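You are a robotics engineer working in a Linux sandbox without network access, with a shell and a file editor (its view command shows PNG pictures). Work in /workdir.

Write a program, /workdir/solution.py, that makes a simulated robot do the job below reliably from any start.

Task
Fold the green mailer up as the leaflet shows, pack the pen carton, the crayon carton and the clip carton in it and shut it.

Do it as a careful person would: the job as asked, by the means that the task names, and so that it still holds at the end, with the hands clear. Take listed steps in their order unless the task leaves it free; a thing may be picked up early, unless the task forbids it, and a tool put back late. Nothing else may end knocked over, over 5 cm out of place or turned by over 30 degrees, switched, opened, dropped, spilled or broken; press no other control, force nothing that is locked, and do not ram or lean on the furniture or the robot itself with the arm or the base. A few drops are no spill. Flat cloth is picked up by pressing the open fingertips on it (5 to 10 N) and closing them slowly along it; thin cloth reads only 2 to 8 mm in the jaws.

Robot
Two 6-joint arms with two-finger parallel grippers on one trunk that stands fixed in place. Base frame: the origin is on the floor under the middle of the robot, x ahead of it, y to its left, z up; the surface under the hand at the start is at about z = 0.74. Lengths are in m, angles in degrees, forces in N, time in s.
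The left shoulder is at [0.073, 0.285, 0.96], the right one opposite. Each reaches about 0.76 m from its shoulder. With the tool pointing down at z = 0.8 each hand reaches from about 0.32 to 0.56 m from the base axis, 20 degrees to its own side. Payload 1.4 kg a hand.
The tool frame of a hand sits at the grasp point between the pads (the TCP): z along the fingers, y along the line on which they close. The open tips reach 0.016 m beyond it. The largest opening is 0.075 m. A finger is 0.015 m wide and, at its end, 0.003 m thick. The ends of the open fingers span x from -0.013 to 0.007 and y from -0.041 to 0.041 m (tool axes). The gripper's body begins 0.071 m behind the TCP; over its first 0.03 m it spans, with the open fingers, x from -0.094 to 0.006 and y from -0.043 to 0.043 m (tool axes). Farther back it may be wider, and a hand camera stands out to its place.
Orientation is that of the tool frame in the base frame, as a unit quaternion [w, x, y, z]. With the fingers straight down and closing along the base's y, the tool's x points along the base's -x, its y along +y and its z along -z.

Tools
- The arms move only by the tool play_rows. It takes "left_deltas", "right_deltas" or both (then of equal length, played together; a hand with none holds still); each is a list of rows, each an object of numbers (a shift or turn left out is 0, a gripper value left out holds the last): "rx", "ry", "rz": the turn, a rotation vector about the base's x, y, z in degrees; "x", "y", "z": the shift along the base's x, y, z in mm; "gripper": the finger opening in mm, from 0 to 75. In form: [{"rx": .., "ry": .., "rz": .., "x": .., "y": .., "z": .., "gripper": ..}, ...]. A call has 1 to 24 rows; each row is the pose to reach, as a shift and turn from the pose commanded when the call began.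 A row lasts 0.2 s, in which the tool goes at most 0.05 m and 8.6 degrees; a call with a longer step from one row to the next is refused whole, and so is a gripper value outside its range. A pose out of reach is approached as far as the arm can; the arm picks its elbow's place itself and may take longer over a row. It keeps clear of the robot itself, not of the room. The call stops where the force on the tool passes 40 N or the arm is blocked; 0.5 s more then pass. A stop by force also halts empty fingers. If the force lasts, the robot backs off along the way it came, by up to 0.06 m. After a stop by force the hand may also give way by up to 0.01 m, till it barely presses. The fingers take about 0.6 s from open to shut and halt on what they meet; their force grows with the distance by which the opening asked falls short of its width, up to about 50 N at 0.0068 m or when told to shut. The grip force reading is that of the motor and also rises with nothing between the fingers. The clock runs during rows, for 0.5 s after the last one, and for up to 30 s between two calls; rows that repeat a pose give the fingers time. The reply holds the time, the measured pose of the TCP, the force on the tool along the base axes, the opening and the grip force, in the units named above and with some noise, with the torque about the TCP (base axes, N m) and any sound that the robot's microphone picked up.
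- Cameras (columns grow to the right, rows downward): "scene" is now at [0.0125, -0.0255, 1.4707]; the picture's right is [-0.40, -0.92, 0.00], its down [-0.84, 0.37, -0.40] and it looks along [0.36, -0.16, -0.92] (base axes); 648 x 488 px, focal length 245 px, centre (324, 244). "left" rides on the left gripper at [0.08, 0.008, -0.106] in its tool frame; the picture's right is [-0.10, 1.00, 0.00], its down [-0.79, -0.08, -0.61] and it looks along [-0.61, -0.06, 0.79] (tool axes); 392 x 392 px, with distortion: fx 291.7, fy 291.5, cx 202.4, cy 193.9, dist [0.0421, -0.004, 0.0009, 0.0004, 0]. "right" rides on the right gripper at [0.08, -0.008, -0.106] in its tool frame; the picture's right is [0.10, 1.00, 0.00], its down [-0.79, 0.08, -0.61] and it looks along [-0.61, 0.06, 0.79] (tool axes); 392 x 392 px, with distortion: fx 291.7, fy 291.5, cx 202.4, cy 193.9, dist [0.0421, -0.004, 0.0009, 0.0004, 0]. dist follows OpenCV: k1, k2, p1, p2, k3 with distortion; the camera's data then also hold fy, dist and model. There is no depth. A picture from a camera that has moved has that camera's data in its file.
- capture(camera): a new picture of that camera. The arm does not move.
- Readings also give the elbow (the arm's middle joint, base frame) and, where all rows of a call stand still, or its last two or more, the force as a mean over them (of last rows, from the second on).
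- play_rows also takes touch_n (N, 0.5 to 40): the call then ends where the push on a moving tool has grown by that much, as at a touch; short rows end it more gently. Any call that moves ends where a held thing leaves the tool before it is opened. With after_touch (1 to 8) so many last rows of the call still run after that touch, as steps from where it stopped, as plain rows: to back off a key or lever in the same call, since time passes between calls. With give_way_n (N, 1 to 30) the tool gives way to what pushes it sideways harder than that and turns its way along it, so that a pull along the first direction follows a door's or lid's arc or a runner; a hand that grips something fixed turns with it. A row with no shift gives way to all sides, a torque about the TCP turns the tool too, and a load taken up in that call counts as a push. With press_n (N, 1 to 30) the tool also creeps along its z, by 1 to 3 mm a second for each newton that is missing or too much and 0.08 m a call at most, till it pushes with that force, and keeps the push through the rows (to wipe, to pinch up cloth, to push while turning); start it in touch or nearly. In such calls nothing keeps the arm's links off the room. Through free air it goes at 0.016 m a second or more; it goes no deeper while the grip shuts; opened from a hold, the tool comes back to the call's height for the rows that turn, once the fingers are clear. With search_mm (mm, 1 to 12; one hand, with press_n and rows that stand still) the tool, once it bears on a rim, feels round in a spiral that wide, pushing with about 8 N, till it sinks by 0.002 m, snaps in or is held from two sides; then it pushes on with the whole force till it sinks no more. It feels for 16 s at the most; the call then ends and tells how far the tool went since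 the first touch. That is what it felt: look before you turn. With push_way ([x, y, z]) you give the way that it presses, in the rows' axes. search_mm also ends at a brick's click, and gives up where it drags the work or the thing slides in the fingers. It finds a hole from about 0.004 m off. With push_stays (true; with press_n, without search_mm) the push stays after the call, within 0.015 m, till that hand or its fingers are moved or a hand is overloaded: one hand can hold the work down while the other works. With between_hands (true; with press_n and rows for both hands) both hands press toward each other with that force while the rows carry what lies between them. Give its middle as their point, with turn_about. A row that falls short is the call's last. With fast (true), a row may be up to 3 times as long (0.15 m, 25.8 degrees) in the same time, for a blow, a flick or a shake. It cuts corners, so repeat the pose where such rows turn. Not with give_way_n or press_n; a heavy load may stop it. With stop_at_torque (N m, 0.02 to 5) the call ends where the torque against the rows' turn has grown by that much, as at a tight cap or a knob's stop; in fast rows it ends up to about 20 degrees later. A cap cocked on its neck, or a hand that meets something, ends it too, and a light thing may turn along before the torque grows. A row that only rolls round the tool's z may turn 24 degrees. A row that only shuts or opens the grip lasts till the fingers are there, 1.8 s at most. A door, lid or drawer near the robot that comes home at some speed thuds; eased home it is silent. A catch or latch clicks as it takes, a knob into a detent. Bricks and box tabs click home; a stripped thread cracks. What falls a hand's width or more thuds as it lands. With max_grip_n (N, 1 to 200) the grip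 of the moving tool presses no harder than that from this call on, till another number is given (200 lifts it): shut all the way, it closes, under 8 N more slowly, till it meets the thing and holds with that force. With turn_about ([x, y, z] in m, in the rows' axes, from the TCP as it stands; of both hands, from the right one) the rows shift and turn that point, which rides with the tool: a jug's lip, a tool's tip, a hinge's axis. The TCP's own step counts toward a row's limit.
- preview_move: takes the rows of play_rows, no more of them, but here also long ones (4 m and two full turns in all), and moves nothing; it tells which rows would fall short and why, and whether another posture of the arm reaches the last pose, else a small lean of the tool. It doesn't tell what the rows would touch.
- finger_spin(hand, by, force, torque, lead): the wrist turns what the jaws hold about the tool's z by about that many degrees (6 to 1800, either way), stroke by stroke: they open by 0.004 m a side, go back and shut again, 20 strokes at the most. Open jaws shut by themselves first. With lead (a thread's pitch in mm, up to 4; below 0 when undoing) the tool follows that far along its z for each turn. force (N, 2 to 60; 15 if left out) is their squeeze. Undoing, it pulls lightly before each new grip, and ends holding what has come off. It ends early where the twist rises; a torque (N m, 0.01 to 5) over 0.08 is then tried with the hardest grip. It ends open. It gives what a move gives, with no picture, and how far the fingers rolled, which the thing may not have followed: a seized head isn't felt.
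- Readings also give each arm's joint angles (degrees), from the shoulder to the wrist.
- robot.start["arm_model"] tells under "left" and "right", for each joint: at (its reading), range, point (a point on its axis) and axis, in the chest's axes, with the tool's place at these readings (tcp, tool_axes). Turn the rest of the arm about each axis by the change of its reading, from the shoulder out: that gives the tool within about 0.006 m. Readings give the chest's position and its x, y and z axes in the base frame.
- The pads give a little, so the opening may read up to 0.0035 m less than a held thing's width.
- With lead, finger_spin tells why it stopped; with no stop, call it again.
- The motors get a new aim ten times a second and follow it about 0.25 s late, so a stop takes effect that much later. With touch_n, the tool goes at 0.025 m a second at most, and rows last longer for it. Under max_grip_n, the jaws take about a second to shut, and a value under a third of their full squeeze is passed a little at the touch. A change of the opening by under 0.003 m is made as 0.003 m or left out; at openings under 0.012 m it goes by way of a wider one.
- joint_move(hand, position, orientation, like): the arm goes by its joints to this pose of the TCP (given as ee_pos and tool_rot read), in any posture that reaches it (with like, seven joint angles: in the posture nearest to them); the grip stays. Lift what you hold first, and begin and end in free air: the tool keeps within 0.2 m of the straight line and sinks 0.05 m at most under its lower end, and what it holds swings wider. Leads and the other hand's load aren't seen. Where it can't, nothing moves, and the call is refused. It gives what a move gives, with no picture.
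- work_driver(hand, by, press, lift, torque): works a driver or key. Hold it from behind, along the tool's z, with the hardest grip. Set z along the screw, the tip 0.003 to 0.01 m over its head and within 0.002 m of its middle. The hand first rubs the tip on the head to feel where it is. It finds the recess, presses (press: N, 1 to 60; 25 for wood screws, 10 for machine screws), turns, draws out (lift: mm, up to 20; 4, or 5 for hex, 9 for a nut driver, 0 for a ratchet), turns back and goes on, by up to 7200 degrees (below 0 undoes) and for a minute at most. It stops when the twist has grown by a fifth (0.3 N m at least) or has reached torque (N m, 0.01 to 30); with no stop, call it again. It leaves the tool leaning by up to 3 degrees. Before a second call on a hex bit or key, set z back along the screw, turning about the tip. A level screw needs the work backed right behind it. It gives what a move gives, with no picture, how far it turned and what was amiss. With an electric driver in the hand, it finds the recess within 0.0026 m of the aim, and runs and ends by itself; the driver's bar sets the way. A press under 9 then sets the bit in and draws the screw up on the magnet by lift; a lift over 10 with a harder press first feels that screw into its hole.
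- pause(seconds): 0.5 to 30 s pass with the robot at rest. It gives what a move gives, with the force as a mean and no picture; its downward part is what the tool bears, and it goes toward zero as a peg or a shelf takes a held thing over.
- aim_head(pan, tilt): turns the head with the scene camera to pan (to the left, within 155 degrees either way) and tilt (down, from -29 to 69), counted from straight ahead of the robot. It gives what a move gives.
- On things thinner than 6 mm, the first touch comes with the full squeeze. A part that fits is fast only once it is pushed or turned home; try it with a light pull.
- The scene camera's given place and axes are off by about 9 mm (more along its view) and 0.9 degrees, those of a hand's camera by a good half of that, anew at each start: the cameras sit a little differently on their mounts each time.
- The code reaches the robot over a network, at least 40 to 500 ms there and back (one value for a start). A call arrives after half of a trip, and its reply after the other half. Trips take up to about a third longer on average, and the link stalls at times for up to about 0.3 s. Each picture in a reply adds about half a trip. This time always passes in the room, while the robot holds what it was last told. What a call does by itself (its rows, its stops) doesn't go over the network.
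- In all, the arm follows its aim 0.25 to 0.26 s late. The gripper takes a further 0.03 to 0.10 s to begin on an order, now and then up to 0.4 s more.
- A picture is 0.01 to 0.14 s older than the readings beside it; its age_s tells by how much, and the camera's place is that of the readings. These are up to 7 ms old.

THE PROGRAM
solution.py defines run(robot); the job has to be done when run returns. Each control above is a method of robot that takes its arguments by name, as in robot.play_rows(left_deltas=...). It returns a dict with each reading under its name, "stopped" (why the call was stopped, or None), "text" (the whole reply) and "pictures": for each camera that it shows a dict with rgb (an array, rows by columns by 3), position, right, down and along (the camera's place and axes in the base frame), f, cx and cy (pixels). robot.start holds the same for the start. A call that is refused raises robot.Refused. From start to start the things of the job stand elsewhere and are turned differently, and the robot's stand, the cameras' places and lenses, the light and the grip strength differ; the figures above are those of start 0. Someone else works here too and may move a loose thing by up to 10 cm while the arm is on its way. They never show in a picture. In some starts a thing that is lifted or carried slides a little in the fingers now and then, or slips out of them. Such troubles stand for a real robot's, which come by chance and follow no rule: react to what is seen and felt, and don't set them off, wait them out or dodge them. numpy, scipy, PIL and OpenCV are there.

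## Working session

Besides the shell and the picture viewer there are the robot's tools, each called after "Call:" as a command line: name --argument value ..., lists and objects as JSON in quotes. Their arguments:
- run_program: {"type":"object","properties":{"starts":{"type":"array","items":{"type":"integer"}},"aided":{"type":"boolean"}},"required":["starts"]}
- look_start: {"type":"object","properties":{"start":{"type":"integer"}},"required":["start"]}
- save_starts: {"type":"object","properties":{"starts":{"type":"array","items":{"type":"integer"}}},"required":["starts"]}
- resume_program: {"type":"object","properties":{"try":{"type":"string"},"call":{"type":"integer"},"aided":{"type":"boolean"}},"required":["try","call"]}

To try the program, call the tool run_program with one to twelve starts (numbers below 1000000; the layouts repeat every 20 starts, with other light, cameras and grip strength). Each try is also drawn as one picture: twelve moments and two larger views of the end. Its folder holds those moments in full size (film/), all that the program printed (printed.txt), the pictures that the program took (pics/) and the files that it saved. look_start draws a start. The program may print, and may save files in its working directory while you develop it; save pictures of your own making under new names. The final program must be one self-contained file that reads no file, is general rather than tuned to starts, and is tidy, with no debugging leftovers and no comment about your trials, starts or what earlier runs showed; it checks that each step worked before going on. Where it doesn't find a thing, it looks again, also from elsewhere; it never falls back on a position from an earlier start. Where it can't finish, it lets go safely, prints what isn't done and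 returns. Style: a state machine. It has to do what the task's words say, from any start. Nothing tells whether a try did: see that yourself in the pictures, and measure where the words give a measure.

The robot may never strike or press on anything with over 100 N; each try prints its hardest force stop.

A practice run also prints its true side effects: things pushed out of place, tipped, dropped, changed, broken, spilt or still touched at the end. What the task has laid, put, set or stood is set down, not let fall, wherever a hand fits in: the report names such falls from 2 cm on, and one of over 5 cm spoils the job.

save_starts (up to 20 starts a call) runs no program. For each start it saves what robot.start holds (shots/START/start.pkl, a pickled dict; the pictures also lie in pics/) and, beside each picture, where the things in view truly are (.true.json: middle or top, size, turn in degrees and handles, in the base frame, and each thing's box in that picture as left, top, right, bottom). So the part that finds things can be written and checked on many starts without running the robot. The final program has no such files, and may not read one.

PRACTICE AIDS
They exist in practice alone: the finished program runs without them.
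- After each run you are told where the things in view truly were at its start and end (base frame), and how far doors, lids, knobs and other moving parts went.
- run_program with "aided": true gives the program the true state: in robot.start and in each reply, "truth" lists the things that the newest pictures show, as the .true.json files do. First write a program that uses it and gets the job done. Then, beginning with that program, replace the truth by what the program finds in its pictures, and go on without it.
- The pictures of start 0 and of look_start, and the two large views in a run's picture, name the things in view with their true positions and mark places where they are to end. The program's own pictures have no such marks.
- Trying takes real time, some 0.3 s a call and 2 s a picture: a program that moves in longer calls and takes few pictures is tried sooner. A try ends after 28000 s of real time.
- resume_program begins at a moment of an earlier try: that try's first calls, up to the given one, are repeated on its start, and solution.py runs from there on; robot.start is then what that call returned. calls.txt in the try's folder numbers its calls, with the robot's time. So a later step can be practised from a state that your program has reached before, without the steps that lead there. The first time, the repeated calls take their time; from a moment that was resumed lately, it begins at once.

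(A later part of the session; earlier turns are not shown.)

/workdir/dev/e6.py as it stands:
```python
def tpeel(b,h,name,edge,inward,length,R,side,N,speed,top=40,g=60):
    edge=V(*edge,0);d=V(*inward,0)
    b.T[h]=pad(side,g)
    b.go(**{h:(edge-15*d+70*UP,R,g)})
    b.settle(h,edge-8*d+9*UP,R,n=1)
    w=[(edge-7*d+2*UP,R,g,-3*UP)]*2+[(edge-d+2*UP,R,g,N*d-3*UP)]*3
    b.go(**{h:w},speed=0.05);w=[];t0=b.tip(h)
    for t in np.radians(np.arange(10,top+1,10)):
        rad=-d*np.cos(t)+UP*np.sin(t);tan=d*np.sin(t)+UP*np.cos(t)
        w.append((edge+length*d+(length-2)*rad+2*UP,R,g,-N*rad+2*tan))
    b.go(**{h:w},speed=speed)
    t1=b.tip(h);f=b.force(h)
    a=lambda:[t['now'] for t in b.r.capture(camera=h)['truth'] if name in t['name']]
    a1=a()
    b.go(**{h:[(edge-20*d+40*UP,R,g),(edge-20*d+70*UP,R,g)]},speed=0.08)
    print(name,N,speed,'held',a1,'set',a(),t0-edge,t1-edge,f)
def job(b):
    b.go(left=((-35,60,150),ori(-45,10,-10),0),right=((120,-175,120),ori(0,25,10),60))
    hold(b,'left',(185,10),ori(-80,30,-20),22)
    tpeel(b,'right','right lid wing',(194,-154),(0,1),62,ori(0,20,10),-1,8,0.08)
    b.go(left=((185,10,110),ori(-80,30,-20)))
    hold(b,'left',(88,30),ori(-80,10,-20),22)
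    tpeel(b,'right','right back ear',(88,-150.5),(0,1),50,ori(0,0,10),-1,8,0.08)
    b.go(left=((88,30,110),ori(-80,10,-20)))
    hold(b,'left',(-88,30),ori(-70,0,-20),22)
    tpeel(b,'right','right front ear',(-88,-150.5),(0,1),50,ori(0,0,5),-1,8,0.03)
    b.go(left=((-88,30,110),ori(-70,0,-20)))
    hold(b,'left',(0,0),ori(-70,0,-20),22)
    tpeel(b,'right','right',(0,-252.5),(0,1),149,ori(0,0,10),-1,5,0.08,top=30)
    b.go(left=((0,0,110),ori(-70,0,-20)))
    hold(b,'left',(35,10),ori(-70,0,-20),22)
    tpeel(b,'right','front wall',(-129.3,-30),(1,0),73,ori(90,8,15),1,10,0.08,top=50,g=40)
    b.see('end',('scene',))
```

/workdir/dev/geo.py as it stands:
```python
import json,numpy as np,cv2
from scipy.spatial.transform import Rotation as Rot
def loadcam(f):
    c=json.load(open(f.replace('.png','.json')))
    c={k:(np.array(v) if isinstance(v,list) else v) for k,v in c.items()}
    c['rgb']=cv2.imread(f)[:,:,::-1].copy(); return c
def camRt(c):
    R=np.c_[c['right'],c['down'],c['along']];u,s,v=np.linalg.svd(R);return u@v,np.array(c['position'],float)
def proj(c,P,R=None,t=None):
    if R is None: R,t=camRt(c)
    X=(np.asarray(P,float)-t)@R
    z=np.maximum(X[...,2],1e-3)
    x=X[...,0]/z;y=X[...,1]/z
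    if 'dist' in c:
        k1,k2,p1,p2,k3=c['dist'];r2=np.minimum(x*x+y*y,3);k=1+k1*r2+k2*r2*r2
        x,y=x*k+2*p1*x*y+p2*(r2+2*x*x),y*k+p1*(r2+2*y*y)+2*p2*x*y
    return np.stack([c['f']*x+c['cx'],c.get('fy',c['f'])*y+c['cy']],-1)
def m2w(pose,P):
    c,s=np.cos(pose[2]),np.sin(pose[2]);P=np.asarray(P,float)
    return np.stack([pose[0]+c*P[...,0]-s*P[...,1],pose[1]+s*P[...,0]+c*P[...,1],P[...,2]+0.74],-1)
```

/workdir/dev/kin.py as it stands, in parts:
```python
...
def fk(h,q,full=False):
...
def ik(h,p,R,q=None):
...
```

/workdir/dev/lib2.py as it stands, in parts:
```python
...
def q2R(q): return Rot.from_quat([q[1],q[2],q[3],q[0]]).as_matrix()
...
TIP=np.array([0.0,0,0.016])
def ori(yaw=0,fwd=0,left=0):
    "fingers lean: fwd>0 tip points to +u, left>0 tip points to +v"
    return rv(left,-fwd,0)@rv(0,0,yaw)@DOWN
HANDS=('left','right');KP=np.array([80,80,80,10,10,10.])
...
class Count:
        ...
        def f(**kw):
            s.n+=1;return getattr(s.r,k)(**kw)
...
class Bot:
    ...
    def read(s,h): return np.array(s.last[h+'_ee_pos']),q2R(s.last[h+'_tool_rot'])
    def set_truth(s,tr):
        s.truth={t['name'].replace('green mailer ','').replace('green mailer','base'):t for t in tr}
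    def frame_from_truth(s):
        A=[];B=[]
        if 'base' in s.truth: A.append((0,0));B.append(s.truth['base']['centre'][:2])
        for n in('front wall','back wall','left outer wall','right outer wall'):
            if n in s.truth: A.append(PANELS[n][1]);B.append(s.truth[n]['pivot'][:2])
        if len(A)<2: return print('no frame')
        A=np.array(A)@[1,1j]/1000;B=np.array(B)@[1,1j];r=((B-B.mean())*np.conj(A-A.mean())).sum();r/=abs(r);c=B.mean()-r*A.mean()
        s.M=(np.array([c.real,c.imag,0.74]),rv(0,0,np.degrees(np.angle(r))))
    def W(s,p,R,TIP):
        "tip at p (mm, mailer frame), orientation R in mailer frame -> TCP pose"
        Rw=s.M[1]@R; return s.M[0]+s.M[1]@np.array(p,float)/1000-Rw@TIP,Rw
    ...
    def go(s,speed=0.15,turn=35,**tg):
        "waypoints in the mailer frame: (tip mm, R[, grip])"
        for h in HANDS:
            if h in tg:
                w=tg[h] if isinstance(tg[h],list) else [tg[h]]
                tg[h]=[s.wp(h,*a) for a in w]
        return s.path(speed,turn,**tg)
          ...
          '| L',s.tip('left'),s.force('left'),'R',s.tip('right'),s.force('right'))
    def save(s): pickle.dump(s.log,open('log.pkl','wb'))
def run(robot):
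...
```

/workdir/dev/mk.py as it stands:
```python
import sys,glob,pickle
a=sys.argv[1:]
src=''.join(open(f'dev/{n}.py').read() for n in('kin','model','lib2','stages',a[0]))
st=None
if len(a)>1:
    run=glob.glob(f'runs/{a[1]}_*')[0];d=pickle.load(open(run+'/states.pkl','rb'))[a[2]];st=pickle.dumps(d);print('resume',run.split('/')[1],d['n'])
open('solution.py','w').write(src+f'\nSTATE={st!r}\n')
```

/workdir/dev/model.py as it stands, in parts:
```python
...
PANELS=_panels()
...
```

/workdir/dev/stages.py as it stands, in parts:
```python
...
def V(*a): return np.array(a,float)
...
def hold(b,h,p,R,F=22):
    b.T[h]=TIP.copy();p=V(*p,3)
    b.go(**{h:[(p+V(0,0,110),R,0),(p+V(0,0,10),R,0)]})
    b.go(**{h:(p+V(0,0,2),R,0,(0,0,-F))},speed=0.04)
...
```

Call:
run_program --starts '[8]' --aided true

```text
start 8: the program ran to its end; ended at 113 s after 57 calls; force stops 0; side effects: pen mailer back is still touched; picture: runs/017_start8/film.png
truly, at the start (base frame, m): green mailer middle [0.373, -0.047, 0.741], turned -86.0 degrees; pen carton middle [0.566, 0.187, 0.748], turned -64.0 degrees; green mailer inside top [0.377, -0.047, 0.743], turned -86.0 degrees; crayon carton middle [0.404, 0.281, 0.748], turned -97.0 degrees; clip carton middle [0.422, -0.38, 0.749], turned -116.0 degrees; green mailer right front ear middle [0.291, -0.179, 0.741], turned to -0.0 degrees (shut 90.0, open 0.0); green mailer front wall middle [0.28, -0.054, 0.741], turned to 0.0 degrees (shut 90.0, open 0.0); green mailer right outer wall middle [0.383, -0.187, 0.741], turned to -0.0 degrees (shut 90.0, open 0.0); green mailer right wall top middle [0.386, -0.226, 0.741], turned to 0.0 degrees (shut 90.0, open 0.0); green mailer right inner wall middle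 [0.389, -0.265, 0.741], turned to 0.0 degrees (shut 90.0, open 0.0); green mailer right back ear middle [0.473, -0.165, 0.741], turned to 0.0 degrees (shut 90.0, open 0.0); green mailer back wall middle [0.466, -0.04, 0.741], turned to -0.0 degrees (shut 90.0, open 0.0); green mailer left front ear middle [0.272, 0.071, 0.741], turned to -0.0 degrees (shut 90.0, open 0.0); green mailer left outer wall middle [0.363, 0.093, 0.741], turned to -0.0 degrees (shut 90.0, open 0.0); green mailer right lid wing middle [0.565, -0.152, 0.741], turned to 0.0 degrees (shut 90.0, open 0.0); green mailer left back ear middle [0.455, 0.085, 0.741], turned to 0.0 degrees (shut 90.0, open 0.0)
truly, at the end (base frame, m): green mailer middle [0.349, 0.0, 0.742], turned -87.0 degrees; pen carton middle [0.573, 0.193, 0.748], turned -58.0 degrees; green mailer inside top [0.353, 0.0, 0.743], turned -87.0 degrees; crayon carton middle [0.403, 0.301, 0.748], turned -103.0 degrees; clip carton middle [0.422, -0.38, 0.749], turned -116.0 degrees; green mailer back wall middle [0.443, 0.004, 0.741], turned to 0.1 degrees (shut 90.0, open 0.0); green mailer right front ear middle [0.263, -0.129, 0.742], turned to 0.1 degrees (shut 90.0, open 0.0); green mailer right back ear middle [0.447, -0.121, 0.743], turned to 3.9 degrees (shut 90.0, open 0.0); green mailer lid middle [0.534, 0.008, 0.741], turned to -0.0 degrees (shut 90.0, open 0.0); green mailer front wall middle [0.257, -0.004, 0.742], turned to -0.1 degrees (shut 90.0, open 0.0); green mailer right outer wall middle [0.356, -0.14, 0.742], turned to 0.0 degrees (shut 90.0, open 0.0); green mailer left back ear middle [0.435, 0.129, 0.742], turned to 0.1 degrees (shut 90.0, open 0.0); green mailer right lid wing middle [0.539, -0.111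, 0.742], turned to 0.2 degrees (shut 90.0, open 0.0); green mailer left outer wall middle [0.343, 0.14, 0.742], turned to 0.0 degrees (shut 90.0, open 0.0); green mailer left lid wing middle [0.528, 0.127, 0.742], turned to 0.3 degrees (shut 90.0, open 0.0); green mailer left wall top middle [0.341, 0.18, 0.742], turned to 0.1 degrees (shut 90.0, open 0.0)
truly, parts that move: green mailer right front ear turns from 90 (shut) to 0 (open) degrees: -0 at the start, -0 to 0.1 on the way, 0.1 at the end; green mailer front wall turns from 90 (shut) to 0 (open) degrees: 0 at the start, -0.1 to 0.1 on the way, -0.1 at the end; green mailer right outer wall turns from 90 (shut) to 0 (open) degrees: -0 at the start, -0 to -0 on the way, 0 at the end; green mailer right wall top turns from 90 (shut) to 0 (open) degrees: 0 at the start, 0 to 0 on the way, -0 at the end; green mailer right inner wall turns from 90 (shut) to 0 (open) degrees: 0 at the start, 0 to 0 on the way, 0 at the end; green mailer right back ear turns from 90 (shut) to 0 (open) degrees: 0 at the start, 0 to 19.8 on the way, 3.9 at the end; green mailer back wall turns from 90 (shut) to 0 (open) degrees: -0 at the start, -0.1 to 0.1 on the way, 0.1 at the end; green mailer left front ear turns from 90 (shut) to 0 (open) degrees: -0 at the start, -0 to 0.1 on the way, 0 at the end
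  !! stopped in row 13 (left hand): the arm was blocked (hand on something outside); the commanded pose is now the measured one
right lid wing 8 0.08 held [0.2] set [0.2] [-11.9  21.5   1.7] [-18.2  49.6  19.3] [ 1.1 -3.2 -2.3]
right back ear 8 0.08 held [19.8] set [3.8] [-6.9 30.   1.7] [-7.4 33.3 19.7] [-0.8 -3.6 -0.7]
right front ear 8 0.03 held [0.0] set [0.0] [ 6.3 35.2  6. ] [ 3.9 48.1 30.8] [ 0.4  0.3 -1.7]
right 5 0.08 held [0.0, -0.0, 0.0, 3.8, 0.1] set [0.0, 0.0, 3.8, -0.0, 0.1] [-5.2 21.2  3.1] [-7.7 43.7 71.6] [-0.4 -0.1 -1.1]
front wall 10 0.08 held [-0.1] set [-0.1] [60.7 18.5 26.2] [67.9  6.4 63.6] [ 0.7  1.9 -1.5]
end | rbe=4 | base (array([-20.3,  48.6,   2. ]), -87.0, 0) | L [26.9 13.2 -0.8] [ 1.2 -1.3 25.7] R [-151.4  -33.9   70.2] [ 1.  -1.  -1.5]
```

```bash
cd /workdir; python3 - <<'E'
s=open('dev/e6.py').read()
s=s.replace("    edge=V(*edge,0);d=V(*inward,0)\n","    edge=V(*edge,0);d=V(*inward,0);b.frame()\n")
s=s.replace("hold(b,'left',(185,10),ori(-80,30,-20),22)","hold(b,'left',(185,10),ori(-80,30,-20),13)")
s=s.replace("ori(0,20,10),-1,8,0.08)","ori(0,20,10),-1,5,0.08)")
s=s.replace("hold(b,'left',(88,30),ori(-80,10,-20),22)","hold(b,'left',(88,30),ori(-80,10,-20),18)")
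s=s.replace("ori(0,0,10),-1,8,0.08)","ori(0,0,10),-1,6.5,0.08)")
s=s.replace("-1,8,0.03)","-1,6.5,0.08)").replace("1,10,0.08,top=50","1,8,0.08,top=50")
s=s.replace("a=lambda:[t['now'] for t in b.r.capture(camera=h)['truth'] if name in t['name']]","a=lambda:[t['now'] for t in b.r.capture(camera=h)['truth'] if any(n in t['name'] for n in name.split(','))]")
s=s.replace("'right','right',(0","'right','right outer,right wall top,right inner',(0")
open('dev/e6.py','w').write(s)
s=open('dev/lib2.py').read()
s=s.replace("    def save(s)","""    def frame(s):
        s.set_truth(s.r.capture(camera='scene')['truth']);M=s.M;s.frame_from_truth()
        d=M[1].T@(s.M[0]-M[0])*1000;a=np.degrees(Rot.from_matrix(M[1].T@s.M[1]).as_rotvec()[2])
        if np.linalg.norm(d)>2 or abs(a)>1: print('  moved',d[:2],round(a,1))
    def save(s)""")
open('dev/lib2.py','w').write(s)
E
python3 dev/mk.py e6
```

```text
(no output)
```

Call:
run_program --starts '[8]' --aided true

```text
start 8: the program ran to its end; ended at 106 s after 61 calls; force stops 0; side effects: pen mailer is still touched; picture: runs/018_start8/film.png
truly, at the start (base frame, m): green mailer middle [0.373, -0.047, 0.741], turned -86.0 degrees; pen carton middle [0.566, 0.187, 0.748], turned -64.0 degrees; green mailer inside top [0.377, -0.047, 0.743], turned -86.0 degrees; crayon carton middle [0.404, 0.281, 0.748], turned -97.0 degrees; clip carton middle [0.422, -0.38, 0.749], turned -116.0 degrees; green mailer right front ear middle [0.291, -0.179, 0.741], turned to -0.0 degrees (shut 90.0, open 0.0); green mailer front wall middle [0.28, -0.054, 0.741], turned to 0.0 degrees (shut 90.0, open 0.0); green mailer right outer wall middle [0.383, -0.187, 0.741], turned to -0.0 degrees (shut 90.0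, open 0.0); green mailer right wall top middle [0.386, -0.226, 0.741], turned to 0.0 degrees (shut 90.0, open 0.0); green mailer right inner wall middle [0.389, -0.265, 0.741], turned to 0.0 degrees (shut 90.0, open 0.0); green mailer right back ear middle [0.473, -0.165, 0.741], turned to 0.0 degrees (shut 90.0, open 0.0); green mailer back wall middle [0.466, -0.04, 0.741], turned to -0.0 degrees (shut 90.0, open 0.0); green mailer left front ear middle [0.272, 0.071, 0.741], turned to -0.0 degrees (shut 90.0, open 0.0); green mailer left outer wall middle [0.363, 0.093, 0.741], turned to -0.0 degrees (shut 90.0, open 0.0); green mailer right lid wing middle [0.565, -0.152, 0.741], turned to 0.0 degrees (shut 90.0, open 0.0); green mailer left back ear middle [0.455, 0.085, 0.741], turned to 0.0 degrees (shut 90.0, open 0.0)
truly, at the end (base frame, m): green mailer middle [0.339, -0.025, 0.741], turned -83.0 degrees; green mailer inside top [0.343, -0.025, 0.743], turned -83.0 degrees; crayon carton middle [0.404, 0.281, 0.748], turned -97.0 degrees; clip carton middle [0.422, -0.38, 0.749], turned -116.0 degrees; green mailer back wall middle [0.431, -0.013, 0.741], turned to 0.0 degrees (shut 90.0, open 0.0); green mailer front wall middle [0.247, -0.037, 0.742], turned to 0.0 degrees (shut 90.0, open 0.0); green mailer right front ear middle [0.264, -0.161, 0.742], turned to 0.1 degrees (shut 90.0, open 0.0); green mailer left back ear middle [0.413, 0.111, 0.742], turned to 0.1 degrees (shut 90.0, open 0.0); green mailer left outer wall middle [0.321, 0.114, 0.741], turned to 0.0 degrees (shut 90.0, open 0.0); green mailer lid middle [0.522, -0.001, 0.742], turned to -0.0 degrees (shut 90.0, open 0.0); green mailer right back ear middle [0.446, -0.137, 0.744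], turned to 5.2 degrees (shut 90.0, open 0.0); green mailer left wall top middle [0.315, 0.153, 0.742], turned to 0.0 degrees (shut 90.0, open 0.0); green mailer right outer wall middle [0.357, -0.164, 0.742], turned to 0.0 degrees (shut 90.0, open 0.0); green mailer left lid wing middle [0.506, 0.117, 0.742], turned to 0.1 degrees (shut 90.0, open 0.0); green mailer left front ear middle [0.232, 0.087, 0.742], turned to 0.0 degrees (shut 90.0, open 0.0); green mailer left inner wall middle [0.31, 0.192, 0.742], turned to 0.0 degrees (shut 90.0, open 0.0)
truly, parts that move: green mailer right front ear turns from 90 (shut) to 0 (open) degrees: -0 at the start, -0 to 0.1 on the way, 0.1 at the end; green mailer front wall turns from 90 (shut) to 0 (open) degrees: 0 at the start, 0 to 0 on the way, 0 at the end; green mailer right outer wall turns from 90 (shut) to 0 (open) degrees: -0 at the start, -0 to 10 on the way, 0 at the end; green mailer right wall top turns from 90 (shut) to 0 (open) degrees: 0 at the start, 0 to 23.6 on the way, 5 at the end; green mailer right inner wall turns from 90 (shut) to 0 (open) degrees: 0 at the start, -0.4 to 15.2 on the way, -0.2 at the end; green mailer right back ear turns from 90 (shut) to 0 (open) degrees: 0 at the start, 0 to 20.4 on the way, 5.2 at the end; green mailer back wall turns from 90 (shut) to 0 (open) degrees: -0 at the start, -0.1 to -0 on the way, 0 at the end; green mailer left front ear turns from 90 (shut) to 0 (open) degrees: -0 at the start, -0 to -0 on the way, 0 at the end
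right lid wing 5 0.08 held [19.1] set [3.8] [-7.   2.5  0.9] [-6.9  7.5 22.9] [-0.7 -7.4 -0.4]
  moved [-16.   7.] 2.9
right back ear 6.5 0.08 held [20.4] set [5.2] [-3.7  3.4  0.3] [-4.4  8.3 19.5] [ 2.4 -6.1 -0.4]
  moved [-8.2  7.3] 1.1
right front ear 6.5 0.08 held [0.1] set [0.1] [-0.3  3.8  1.4] [ 5.5 38.7 27.8] [-0.9 -1.  -0.7]
  moved [-2.7  4. ] -0.4
right outer,right wall top,right inner 5 0.08 held [15.2, 23.6, 10.0] set [-0.4, 4.7, 0.2] [-1.8  2.7 -0.1] [-2.4 28.3 70.9] [ 1.4 -2.2 -0.7]
  moved [-4.3  6.6] -0.2
  !! {'right hand out of reach, approached as far as the arm can': "row 3 (row 3: the arm would meet the robot's body; short by 0.014 m and 0.0 degrees)"}
  !! {'right hand out of reach, approached as far as the arm can': "row 1 (row 1: the arm would meet the robot's body; short by 0.006 m and 0.0 degrees)"}
  !! {'right hand out of reach, approached as far as the arm can': "row 1 (row 1: the arm would meet the robot's body; short by 0.01 m and 0.0 degrees)"}
  !! {'right hand out of reach, approached as far as the arm can': "row 6 (row 6: the arm would meet the robot's body; short by 0.014 m and 1.0 degrees)"}
front wall 8 0.08 held [0.0] set [0.0] [-10.2   2.   42.2] [60.3  1.9 54.7] [-1.   0.4 -1.2]
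end | rbe=5 | base (array([0.3, 0.4, 1. ]), -83.0, 0) | L [33.1 10.1  2.5] [ 0.4 -1.4 20.1] R [-135.2  -30.    39.7] [ 2.1  1.8 -1.6]
```

```bash
cd /workdir
cat > dev/e8.py <<'E'
def job(b):
    rng=np.random.default_rng(1);L=[]
    def rec(tag):
        L.append((tag,{h:ik(h,*b.cmd[h],b.q[h])[0] for h in HANDS},dict(b.last,pictures=None)))
    r=b.r.aim_head(pan=0,tilt=62)
    P=[((-30,200,150),(0,0,-15)),((0,150,60),(0,0,-10)),((0,240,40),(0,0,-10)),((30,110,50),(70,0,-45)),((150,130,60),(0,25,-10)),((-20,110,40),(-80,10,-20)),((0,130,130),(0,10,-50)),((-60,120,40),(-90,0,-20))]
    for k,(p,o) in enumerate(P):
        for j in range(5):
            d=rng.uniform(-1,1,3)*V(25,20,20) if j else 0;e=rng.uniform(-5,5,3) if j else 0
            pp=V(*p)+d;oo=V(*o)+e
            try: b.go(left=(pp,ori(*oo),40),right=(pp*V(1,-1,1),ori(*(oo*V(-1,1,-1))),40),speed=0.08 if j else 0.15)
            except Short as x: print(k,x);break
            rec((k,j))
            if j in(0,3):
                for h in HANDS:
                    r=b.r.capture(camera=h);b.log.append(((k,j),h,r['pictures'][h],None,dict(r,pictures=None),dict(b.cmd)))
        if k==0: r=b.r.capture(camera='scene');b.log.append(((k,j),'scene',r['pictures']['scene'],None,dict(r,pictures=None),dict(b.cmd)))
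    pickle.dump(L,open('track.pkl','wb'))
E
python3 dev/mk.py e8
```

```text
(no output)
```

Call:
run_program --starts '[8,13,3,27]' --aided true

```text
start 8: the program ran to its end; ended at 74 s after 74 calls; force stops 0; side effects: none; picture: runs/019_start8/film.png
truly, at the start (base frame, m): green mailer middle [0.373, -0.047, 0.741], turned -86.0 degrees; pen carton middle [0.566, 0.187, 0.748], turned -64.0 degrees; green mailer inside top [0.377, -0.047, 0.743], turned -86.0 degrees; crayon carton middle [0.404, 0.281, 0.748], turned -97.0 degrees; clip carton middle [0.422, -0.38, 0.749], turned -116.0 degrees; green mailer right front ear middle [0.291, -0.179, 0.741], turned to -0.0 degrees (shut 90.0, open 0.0); green mailer front wall middle [0.28, -0.054, 0.741], turned to 0.0 degrees (shut 90.0, open 0.0); green mailer right outer wall middle [0.383, -0.187, 0.741], turned to -0.0 degrees (shut 90.0, open 0.0); green mailer right wall top middle [0.386, -0.226, 0.741], turned to 0.0 degrees (shut 90.0, open 0.0); green mailer right inner wall middle [0.389, -0.265, 0.741], turned to 0.0 degrees (shut 90.0, open 0.0); green mailer right back ear middle [0.473, -0.165, 0.741], turned to 0.0 degrees (shut 90.0, open 0.0); green mailer back wall middle [0.466, -0.04, 0.741], turned to -0.0 degrees (shut 90.0, open 0.0); green mailer left front ear middle [0.272, 0.071, 0.741], turned to -0.0 degrees (shut 90.0, open 0.0); green mailer left outer wall middle [0.363, 0.093, 0.741], turned to -0.0 degrees (shut 90.0, open 0.0); green mailer right lid wing middle [0.565, -0.152, 0.741], turned to 0.0 degrees (shut 90.0, open 0.0); green mailer left back ear middle [0.455, 0.085, 0.741], turned to 0.0 degrees (shut 90.0, open 0.0)
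truly, at the end (base frame, m): green mailer middle [0.373, -0.047, 0.741], turned -86.0 degrees; pen carton middle [0.566, 0.187, 0.748], turned -64.0 degrees; green mailer inside top [0.377, -0.047, 0.743], turned -86.0 degrees; crayon carton middle [0.404, 0.281, 0.748], turned -97.0 degrees; clip carton middle [0.422, -0.38, 0.749], turned -116.0 degrees; green mailer left outer wall middle [0.363, 0.093, 0.741], turned to -0.0 degrees (shut 90.0, open 0.0); green mailer right outer wall middle [0.383, -0.187, 0.741], turned to -0.0 degrees (shut 90.0, open 0.0); green mailer left wall top middle [0.36, 0.132, 0.741], turned to 0.0 degrees (shut 90.0, open 0.0); green mailer left front ear middle [0.272, 0.071, 0.741], turned to -0.0 degrees (shut 90.0, open 0.0); green mailer right front ear middle [0.291, -0.179, 0.741], turned to -0.0 degrees (shut 90.0, open 0.0); green mailer right wall top middle [0.386, -0.226, 0.741], turned to 0.0 degrees (shut 90.0, open 0.0); green mailer left inner wall middle [0.357, 0.172, 0.741], turned to 0.0 degrees (shut 90.0, open 0.0); green mailer right inner wall middle [0.389, -0.265, 0.741], turned to 0.0 degrees (shut 90.0, open 0.0); green mailer left back ear middle [0.455, 0.085, 0.741], turned to 0.0 degrees (shut 90.0, open 0.0); green mailer right back ear middle [0.473, -0.165, 0.741], turned to 0.0 degrees (shut 90.0, open 0.0); green mailer front wall middle [0.28, -0.054, 0.741], turned to 0.0 degrees (shut 90.0, open 0.0)
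truly, parts that move: green mailer right front ear turns from 90 (shut) to 0 (open) degrees: -0 at the start, -0 to -0 on the way, -0 at the end; green mailer front wall turns from 90 (shut) to 0 (open) degrees: 0 at the start, 0 to 0 on the way, 0 at the end; green mailer right outer wall turns from 90 (shut) to 0 (open) degrees: -0 at the start, -0 to -0 on the way, -0 at the end; green mailer right wall top turns from 90 (shut) to 0 (open) degrees: 0 at the start, 0 to 0 on the way, 0 at the end; green mailer right inner wall turns from 90 (shut) to 0 (open) degrees: 0 at the start, 0 to 0 on the way, 0 at the end; green mailer right back ear turns from 90 (shut) to 0 (open) degrees: 0 at the start, 0 to 0 on the way, 0 at the end; green mailer back wall turns from 90 (shut) to 0 (open) degrees: -0 at the start, -0 to -0 on the way, -0 at the end; green mailer left front ear turns from 90 (shut) to 0 (open) degrees: -0 at the start, -0 to -0 on the way, -0 at the end

start 13: the program ran to its end; ended at 73 s after 74 calls; force stops 0; side effects: none; picture: runs/019_start13/film.png
truly, at the start (base frame, m): green mailer middle [0.344, 0.01, 0.741], turned -90.0 degrees; pen carton middle [0.496, 0.235, 0.748], turned -101.0 degrees; green mailer inside top [0.348, 0.01, 0.743], turned -90.0 degrees; crayon carton middle [0.382, 0.333, 0.748], turned -97.0 degrees; clip carton middle [0.391, -0.336, 0.749], turned -61.0 degrees; green mailer left outer wall middle [0.344, 0.15, 0.741], turned to -0.0 degrees (shut 90.0, open 0.0); green mailer right front ear middle [0.253, -0.116, 0.741], turned to -0.0 degrees (shut 90.0, open 0.0); green mailer left front ear middle [0.253, 0.135, 0.741], turned to -0.0 degrees (shut 90.0, open 0.0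); green mailer left wall top middle [0.344, 0.189, 0.741], turned to 0.0 degrees (shut 90.0, open 0.0); green mailer front wall middle [0.252, 0.01, 0.741], turned to 0.0 degrees (shut 90.0, open 0.0); green mailer left inner wall middle [0.344, 0.229, 0.741], turned to 0.0 degrees (shut 90.0, open 0.0); green mailer right outer wall middle [0.344, -0.13, 0.741], turned to -0.0 degrees (shut 90.0, open 0.0); green mailer right wall top middle [0.345, -0.17, 0.741], turned to 0.0 degrees (shut 90.0, open 0.0); green mailer left back ear middle [0.436, 0.135, 0.741], turned to 0.0 degrees (shut 90.0, open 0.0); green mailer right inner wall middle [0.345, -0.21, 0.741], turned to 0.0 degrees (shut 90.0, open 0.0); green mailer right back ear middle [0.436, -0.116, 0.741], turned to 0.0 degrees (shut 90.0, open 0.0)
truly, at the end (base frame, m): green mailer middle [0.344, 0.01, 0.741], turned -90.0 degrees; green mailer inside top [0.348, 0.01, 0.743], turned -90.0 degrees; crayon carton middle [0.382, 0.333, 0.748], turned -97.0 degrees; clip carton middle [0.391, -0.336, 0.749], turned -61.0 degrees; green mailer left outer wall middle [0.344, 0.15, 0.741], turned to -0.0 degrees (shut 90.0, open 0.0); green mailer right outer wall middle [0.344, -0.13, 0.741], turned to -0.0 degrees (shut 90.0, open 0.0); green mailer left front ear middle [0.253, 0.135, 0.741], turned to -0.0 degrees (shut 90.0, open 0.0); green mailer right front ear middle [0.253, -0.116, 0.741], turned to -0.0 degrees (shut 90.0, open 0.0); green mailer left wall top middle [0.344, 0.189, 0.741], turned to 0.0 degrees (shut 90.0, open 0.0); green mailer right wall top middle [0.345, -0.17, 0.741], turned to 0.0 degrees (shut 90.0, open 0.0); green mailer left inner wall middle [0.344, 0.229, 0.741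], turned to 0.0 degrees (shut 90.0, open 0.0); green mailer right inner wall middle [0.345, -0.21, 0.741], turned to 0.0 degrees (shut 90.0, open 0.0); green mailer left back ear middle [0.436, 0.135, 0.741], turned to 0.0 degrees (shut 90.0, open 0.0); green mailer right back ear middle [0.436, -0.116, 0.741], turned to 0.0 degrees (shut 90.0, open 0.0); green mailer front wall middle [0.252, 0.01, 0.741], turned to 0.0 degrees (shut 90.0, open 0.0); green mailer back wall middle [0.438, 0.01, 0.741], turned to -0.0 degrees (shut 90.0, open 0.0)
truly, parts that move: green mailer left outer wall turns from 90 (shut) to 0 (open) degrees: -0 at the start, -0 to -0 on the way, -0 at the end; green mailer right front ear turns from 90 (shut) to 0 (open) degrees: -0 at the start, -0 to -0 on the way, -0 at the end; green mailer left front ear turns from 90 (shut) to 0 (open) degrees: -0 at the start, -0 to -0 on the way, -0 at the end; green mailer left wall top turns from 90 (shut) to 0 (open) degrees: 0 at the start, 0 to 0 on the way, 0 at the end; green mailer front wall turns from 90 (shut) to 0 (open) degrees: 0 at the start, 0 to 0 on the way, 0 at the end; green mailer left inner wall turns from 90 (shut) to 0 (open) degrees: 0 at the start, 0 to 0 on the way, 0 at the end; green mailer right outer wall turns from 90 (shut) to 0 (open) degrees: -0 at the start, -0 to -0 on the way, -0 at the end; green mailer right wall top turns from 90 (shut) to 0 (open) degrees: 0 at the start, 0 to 0 on the way, 0 at the end

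start 3: the program ran to its end; ended at 91 s after 74 calls; force stops 0; side effects: none; picture: runs/019_start3/film.png
truly, at the start (base frame, m): green mailer middle [0.359, 0.006, 0.741], turned -87.0 degrees; pen carton middle [0.6, 0.289, 0.748], turned -71.0 degrees; green mailer inside top [0.363, 0.006, 0.743], turned -87.0 degrees; crayon carton middle [0.398, 0.34, 0.748], turned -80.0 degrees; clip carton middle [0.422, -0.344, 0.749], turned -72.0 degrees; green mailer left wall top middle [0.349, 0.185, 0.741], turned to 0.0 degrees (shut 90.0, open 0.0); green mailer left outer wall middle [0.351, 0.146, 0.741], turned to -0.0 degrees (shut 90.0, open 0.0); green mailer left inner wall middle [0.347, 0.224, 0.741], turned to 0.0 degrees (shut 90.0, open 0.0); green mailer right front ear middle [0.275, -0.124, 0.741], turned to -0.0 degrees (shut 90.0, open 0.0); green mailer right outer wall middle [0.367, -0.134, 0.741], turned to -0.0 degrees (shut 90.0, open 0.0); green mailer right wall top middle [0.369, -0.174, 0.741], turned to 0.0 degrees (shut 90.0, open 0.0); green mailer front wall middle [0.266, 0.001, 0.741], turned to -0.0 degrees (shut 90.0, open 0.0); green mailer left back ear middle [0.444, 0.136, 0.741], turned to 0.0 degrees (shut 90.0, open 0.0); green mailer left front ear middle [0.261, 0.126, 0.741], turned to -0.0 degrees (shut 90.0, open 0.0); green mailer right inner wall middle [0.371, -0.213, 0.741], turned to 0.0 degrees (shut 90.0, open 0.0); green mailer right back ear middle [0.458, -0.114, 0.741], turned to 0.0 degrees (shut 90.0, open 0.0)
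truly, at the end (base frame, m): green mailer middle [0.359, 0.006, 0.741], turned -87.0 degrees; pen carton middle [0.6, 0.289, 0.748], turned -71.0 degrees; green mailer inside top [0.363, 0.006, 0.743], turned -87.0 degrees; crayon carton middle [0.398, 0.34, 0.748], turned -80.0 degrees; clip carton middle [0.422, -0.344, 0.749], turned -72.0 degrees; green mailer left outer wall middle [0.351, 0.146, 0.741], turned to -0.0 degrees (shut 90.0, open 0.0); green mailer right outer wall middle [0.367, -0.134, 0.741], turned to -0.0 degrees (shut 90.0, open 0.0); green mailer left front ear middle [0.261, 0.126, 0.741], turned to -0.0 degrees (shut 90.0, open 0.0); green mailer right front ear middle [0.275, -0.124, 0.741], turned to -0.0 degrees (shut 90.0, open 0.0); green mailer left wall top middle [0.349, 0.185, 0.741], turned to 0.0 degrees (shut 90.0, open 0.0); green mailer right wall top middle [0.369, -0.174, 0.741], turned to 0.0 degrees (shut 90.0, open 0.0); green mailer left inner wall middle [0.347, 0.224, 0.741], turned to 0.0 degrees (shut 90.0, open 0.0); green mailer right inner wall middle [0.371, -0.213, 0.741], turned to 0.0 degrees (shut 90.0, open 0.0); green mailer left back ear middle [0.444, 0.136, 0.741], turned to 0.0 degrees (shut 90.0, open 0.0); green mailer right back ear middle [0.458, -0.114, 0.741], turned to 0.0 degrees (shut 90.0, open 0.0); green mailer front wall middle [0.266, 0.001, 0.741], turned to -0.0 degrees (shut 90.0, open 0.0)
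truly, parts that move: green mailer left wall top turns from 90 (shut) to 0 (open) degrees: 0 at the start, 0 to 0 on the way, 0 at the end; green mailer left outer wall turns from 90 (shut) to 0 (open) degrees: -0 at the start, -0 to -0 on the way, -0 at the end; green mailer left inner wall turns from 90 (shut) to 0 (open) degrees: 0 at the start, 0 to 0 on the way, 0 at the end; green mailer right front ear turns from 90 (shut) to 0 (open) degrees: -0 at the start, -0 to -0 on the way, -0 at the end; green mailer right outer wall turns from 90 (shut) to 0 (open) degrees: -0 at the start, -0 to -0 on the way, -0 at the end; green mailer right wall top turns from 90 (shut) to 0 (open) degrees: 0 at the start, 0 to 0 on the way, 0 at the end; green mailer front wall turns from 90 (shut) to 0 (open) degrees: -0 at the start, -0 to -0 on the way, -0 at the end; green mailer left back ear turns from 90 (shut) to 0 (open) degrees: 0 at the start, 0 to 0 on the way, 0 at the end

start 27: the program ran to its end; ended at 73 s after 74 calls; force stops 0; side effects: none; picture: runs/019_start27/film.png
truly, at the start (base frame, m): green mailer middle [0.343, -0.058, 0.741], turned -88.0 degrees; pen carton middle [0.587, 0.24, 0.748], turned -112.0 degrees; green mailer inside top [0.347, -0.058, 0.743], turned -88.0 degrees; crayon carton middle [0.41, 0.269, 0.748], turned -100.0 degrees; clip carton middle [0.397, -0.392, 0.749], turned -79.0 degrees; green mailer right outer wall middle [0.347, -0.198, 0.741], turned to -0.0 degrees (shut 90.0, open 0.0); green mailer right wall top middle [0.349, -0.238, 0.741], turned to 0.0 degrees (shut 90.0, open 0.0); green mailer right inner wall middle [0.35, -0.277, 0.741], turned to 0.0 degrees (shut 90.0,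 open 0.0); green mailer right front ear middle [0.255, -0.186, 0.741], turned to -0.0 degrees (shut 90.0, open 0.0); green mailer right back ear middle [0.438, -0.18, 0.741], turned to 0.0 degrees (shut 90.0, open 0.0); green mailer front wall middle [0.25, -0.061, 0.741], turned to -0.0 degrees (shut 90.0, open 0.0); green mailer back wall middle [0.436, -0.055, 0.741], turned to -0.0 degrees (shut 90.0, open 0.0); green mailer left front ear middle [0.247, 0.064, 0.741], turned to -0.0 degrees (shut 90.0, open 0.0); green mailer right lid wing middle [0.53, -0.171, 0.741], turned to 0.0 degrees (shut 90.0, open 0.0); green mailer left outer wall middle [0.338, 0.082, 0.741], turned to -0.0 degrees (shut 90.0, open 0.0); green mailer left wall top middle [0.337, 0.122, 0.741], turned to 0.0 degrees (shut 90.0, open 0.0)
truly, at the end (base frame, m): green mailer middle [0.343, -0.058, 0.741], turned -88.0 degrees; pen carton middle [0.587, 0.24, 0.748], turned -112.0 degrees; green mailer inside top [0.347, -0.058, 0.743], turned -88.0 degrees; clip carton middle [0.397, -0.392, 0.749], turned -79.0 degrees; green mailer right outer wall middle [0.347, -0.198, 0.741], turned to -0.0 degrees (shut 90.0, open 0.0); green mailer left outer wall middle [0.338, 0.082, 0.741], turned to -0.0 degrees (shut 90.0, open 0.0); green mailer left front ear middle [0.247, 0.064, 0.741], turned to -0.0 degrees (shut 90.0, open 0.0); green mailer right front ear middle [0.255, -0.186, 0.741], turned to -0.0 degrees (shut 90.0, open 0.0); green mailer right wall top middle [0.349, -0.238, 0.741], turned to 0.0 degrees (shut 90.0, open 0.0); green mailer left wall top middle [0.337, 0.122, 0.741], turned to 0.0 degrees (shut 90.0, open 0.0); green mailer right inner wall middle [0.35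, -0.277, 0.741], turned to 0.0 degrees (shut 90.0, open 0.0); green mailer left inner wall middle [0.335, 0.161, 0.741], turned to 0.0 degrees (shut 90.0, open 0.0); green mailer front wall middle [0.25, -0.061, 0.741], turned to -0.0 degrees (shut 90.0, open 0.0); green mailer right back ear middle [0.438, -0.18, 0.741], turned to 0.0 degrees (shut 90.0, open 0.0); green mailer left back ear middle [0.43, 0.07, 0.741], turned to 0.0 degrees (shut 90.0, open 0.0); green mailer back wall middle [0.436, -0.055, 0.741], turned to -0.0 degrees (shut 90.0, open 0.0)
truly, parts that move: green mailer right outer wall turns from 90 (shut) to 0 (open) degrees: -0 at the start, -0 to -0 on the way, -0 at the end; green mailer right wall top turns from 90 (shut) to 0 (open) degrees: 0 at the start, 0 to 0 on the way, 0 at the end; green mailer right inner wall turns from 90 (shut) to 0 (open) degrees: 0 at the start, 0 to 0 on the way, 0 at the end; green mailer right front ear turns from 90 (shut) to 0 (open) degrees: -0 at the start, -0 to -0 on the way, -0 at the end; green mailer right back ear turns from 90 (shut) to 0 (open) degrees: 0 at the start, 0 to 0 on the way, 0 at the end; green mailer front wall turns from 90 (shut) to 0 (open) degrees: -0 at the start, -0 to -0 on the way, -0 at the end; green mailer back wall turns from 90 (shut) to 0 (open) degrees: -0 at the start, -0 to -0 on the way, -0 at the end; green mailer left front ear turns from 90 (shut) to 0 (open) degrees: -0 at the start, -0 to -0 on the way, -0 at the end
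```

```bash
cd /workdir; cat > dev/t.py <<'E'
import pickle,numpy as np
exec(open('dev/kin.py').read())
np.set_printoptions(precision=2,suppress=True,linewidth=170)
for st in(8,13,3,27):
    L=pickle.load(open(f'runs/019_start{st}/track.pkl','rb'))
    for h in('left','right'):
        qc=np.degrees([l[1][h] for l in L]);qm=np.array([np.delete(l[2][h+'_joint angles'],2) for l in L])
        e=(qc-qm)[1:];d=np.diff(qm,axis=0);dc=np.diff(qc,axis=0)
        out=[]
        for j in range(6):
            m=(abs(d[:,j])>0.5)&(np.array([l[0][1] for l in L[1:]])>0);A=np.c_[np.ones(m.sum()),np.sign(d[m,j])]
            x=np.linalg.lstsq(A,e[m,j],rcond=None)[0];out.append(f'{x[0]:+.2f}±{x[1]:.2f}({np.std(e[m,j]-A@x):.2f})')
        pe=np.array([fk(h,np.radians(a))[0]-fk(h,np.radians(b))[0] for a,b in zip(qm,qc)])*1000
        print(st,h[0],*out,pe.mean(0),pe.std(0))
    if st==8:
        for a in np.c_[dc[:,1],e[:,1],dc[:,2],e[:,2],dc[:,3],e[:,3],dc[:,0],e[:,0]][:14]: print(a)
E
python3 dev/t.py
```

```text
8 l +0.00±0.20(0.11) +0.14±0.71(0.22) -0.31±0.38(0.30) +0.11±0.39(0.31) -0.09±0.39(0.15) -0.05±0.28(0.19) [-0.51  0.74  0.27] [1.54 1.47 3.24]
8 r -0.02±0.22(0.15) -0.08±0.67(0.27) -0.22±0.44(0.33) +0.13±0.34(0.26) -0.02±0.41(0.15) -0.01±0.22(0.20) [-0.68 -0.17 -0.42] [1.88 1.41 3.2 ]
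[ 3.67  0.4  -0.89 -0.19  0.24 -0.12 -3.76 -0.42]
[-3.11 -0.91 -1.02 -0.11 -1.86 -0.38  5.14  0.32]
[ 2.19  0.79  1.    0.09  4.21  0.13 -3.61 -0.09]
[-6.85 -0.67  3.08  0.27 -1.55 -0.12  6.64  0.14]
[ 17.63   0.46  -0.75  -0.18 -18.04  -0.57   5.82   0.36]
[  7.53   0.9  -12.98  -1.16   9.38   0.82   0.46   0.32]
[-8.3  -0.71 12.3  -0.36 -8.91  0.2   3.55  0.28]
[-4.33 -0.84  8.52 -0.03 -4.46  0.34 -1.3  -0.33]
[  4.79   0.75 -11.22  -0.76   7.57   0.51  -0.21  -0.13]
[  3.1    0.55   4.08  -0.07  -4.67  -0.15 -16.22  -0.45]
[-1.34 -0.49  0.72 -0.25  3.46  0.71 -0.95 -0.3 ]
[-6.7  -0.48  8.13  0.28 -8.33 -0.32  2.56  0.36]
[ 2.39  0.4  -1.13 -0.35 -0.64 -0.27 -0.23  0.13]
[ 5.14  0.54 -9.09 -0.94 11.17  0.6  -2.86 -0.23]
13 l -0.02±0.20(0.08) -0.03±0.64(0.15) -0.15±0.41(0.17) +0.08±0.33(0.28) +0.03±0.37(0.14) -0.09±0.26(0.19) [-0.08 -0.19  0.25] [1.49 1.1  2.59]
13 r -0.03±0.19(0.09) +0.04±0.64(0.16) -0.16±0.47(0.15) +0.10±0.35(0.20) -0.06±0.42(0.14) +0.00±0.28(0.15) [-0.    0.12  0.29] [1.55 1.02 2.67]
3 l +0.04±0.26(0.12) -0.18±0.68(0.18) +0.07±0.43(0.23) -0.08±0.19(0.35) +0.00±0.42(0.19) +0.12±0.30(0.24) [ 0.19  0.19 -0.06] [1.66 1.28 2.92]
3 r +0.05±0.20(0.13) -0.08±0.65(0.25) -0.04±0.47(0.22) -0.04±0.23(0.22) +0.00±0.34(0.17) -0.02±0.37(0.18) [0.38 0.03 0.2 ] [1.72 1.18 3.11]
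27 l +0.02±0.23(0.14) +0.01±0.62(0.16) -0.10±0.36(0.21) -0.05±0.26(0.24) +0.03±0.34(0.19) +0.09±0.27(0.15) [-0.32  0.45  0.4 ] [1.28 1.17 2.83]
27 r +0.04±0.24(0.12) -0.06±0.60(0.21) -0.10±0.47(0.21) +0.03±0.25(0.28) +0.02±0.43(0.17) +0.03±0.27(0.18) [-0.31 -0.09 -0.25] [1.78 1.05 2.43]
```

```bash
cd /workdir
cat > dev/t.py <<'E'
import pickle,numpy as np,cv2,sys
from scipy.ndimage import map_coordinates
exec(open('dev/kin.py').read()+open('dev/model.py').read()+open('dev/lib2.py').read()+open('dev/geo.py').read())
TP=np.load('dev/true_poses.npy')
# outline samples of the flat blank
m=np.zeros((1400,1400),np.uint8)
for n,p in PANELS.items(): cv2.fillPoly(m,[np.int32((np.array(p[3])*2+700)*16)],255,shift=4)
S=[];N=[]
for n,p in PANELS.items():
    o=np.array(p[3],float)
    for a,b in zip(o,np.roll(o,-1,0)):
        L=np.linalg.norm(b-a)
        if L<12: continue
        t=(b-a)/L;nn=np.array([t[1],-t[0]])
        for s in np.arange(4,L-3,3):
            q=a+t*s
            for sg in(1,-1):
                ins=lambda d:m[int((q+sg*nn*d)[1]*2+700),int((q+sg*nn*d)[0]*2+700)]>0
                if not ins(2) and not ins(7) and not(abs(q[1])>250 and 15<abs(q[0])<45): S.append(q);N.append(sg*nn)
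S=np.array(S);N=np.array(N)
def fit(c,pose):
    R,t=camRt(c);im=c['rgb'].astype(float);g=(im[...,1]-(im[...,0]+im[...,2])/2)/(im.sum(2)+20);lum=im.sum(2)/3
    P=m2w(pose,np.c_[S,np.full(len(S),3)]/1000);Q=m2w(pose,np.c_[S+N,np.full(len(S),3)]/1000);x=np.zeros(6)
    def pr(x,P): return proj(c,P,Rot.from_rotvec(x[3:]).as_matrix()@R,t+x[:3])
    for rng in(25,25,15,10,6,4,4):
        a=pr(x,P);T=m2w(pose,np.c_[S+N@[[0,1],[-1,0]],np.full(len(S),3)]/1000);tt=pr(x,T)-a;n=tt@[[0,1],[-1,0]];n/=np.linalg.norm(n,axis=1)[:,None]+1e-9;n*=np.sign(((pr(x,Q)-a)*n).sum(1))[:,None]
        s=np.arange(-rng-3,rng+3.1,.5);pts=a[:,None]+s[None,:,None]*n[:,None];f=lambda I:map_coordinates(I,[pts[...,1],pts[...,0]],order=1,cval=-1)
        G=f(g);Lm=f(lum);gr=np.diff(G,axis=1);k=6
        ok=(G[:,:-2*k]>0.06)&(G[:,2*k:]<0.04)&(Lm[:,2*k:]>75)&(G[:,2*k:]>-.5)
        sc=ok*(G[:,k-1:-k-1]-G[:,k+1:len(s)-k+1]);i=sc.argmax(1);v=(sc.max(1)>0.015)&((P-t)@R[:,2]>0.05)
        obs=a+s[i+k][:,None]*n
        if v.sum()<40: return None
        for it in range(3):
            r=((obs-pr(x,P))*n).sum(1)[v];J=np.stack([((pr(x+1e-5*e,P)-pr(x,P))*n).sum(1)[v]/1e-5 for e in np.eye(6)],1)
            w=1/(1+(r/(rng/5))**2);W=np.diag([1/.01**2]*3+[1/.05**2]*3)
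            H=J.T@(J*w[:,None])/4+W;x+=np.linalg.solve(H,J.T@(w*r)/4-W@x)
    return x,v.sum(),np.median(abs(r)),np.linalg.inv(H)
for st in map(int,sys.argv[1:]):
    L=pickle.load(open(f'runs/019_start{st}/log.pkl','rb'))
    for hh in('scene','left','right'):
      for tag,h,c,_,rep,cmd in L:
        if h!=hh or (tag[1]==3): continue
        o=fit(c,TP[st%20])
        if o is None: continue
        x,n,r,C=o
        if h=='scene': print(st,h,x[:3]*1000,np.degrees(x[3:]),n,round(r,2));continue
        p=np.array(rep[h+'_ee_pos']);Rt=q2R(rep[h+'_tool_rot']);tip=p+Rt@TIP;l=tip-c['position'];e=x[:3]+np.cross(x[3:],l)
        A=np.c_[np.eye(3),np.cross(np.eye(3),l).T];sd=np.sqrt(np.diag(A@C@A.T))
        print(st,h[0],tag[0],'tip',e*1000,'sd',sd*1000,'tool',Rt.T@e*1000,'rot',np.degrees(x[3:]),'tool',Rt.T@np.degrees(x[3:]),n,round(r,2))
E
python3 dev/t.py 8 13 3 27
```

```text
8 scene [ -1.1  -0.3 -12.3] [-0.4 -0.4 -0. ] 462 0.48Traceback (most recent call last):
  File "/workdir/dev/t.py", line 47, in <module>
    p=np.array(rep[h+'_ee_pos']);Rt=q2R(rep[h+'_tool_rot']);tip=p+Rt@TIP;l=tip-c['position'];e=x[:3]+np.cross(x[3:],l)
               ~~~^^^^^^^^^^^^^
KeyError: 'left_ee_pos'
```

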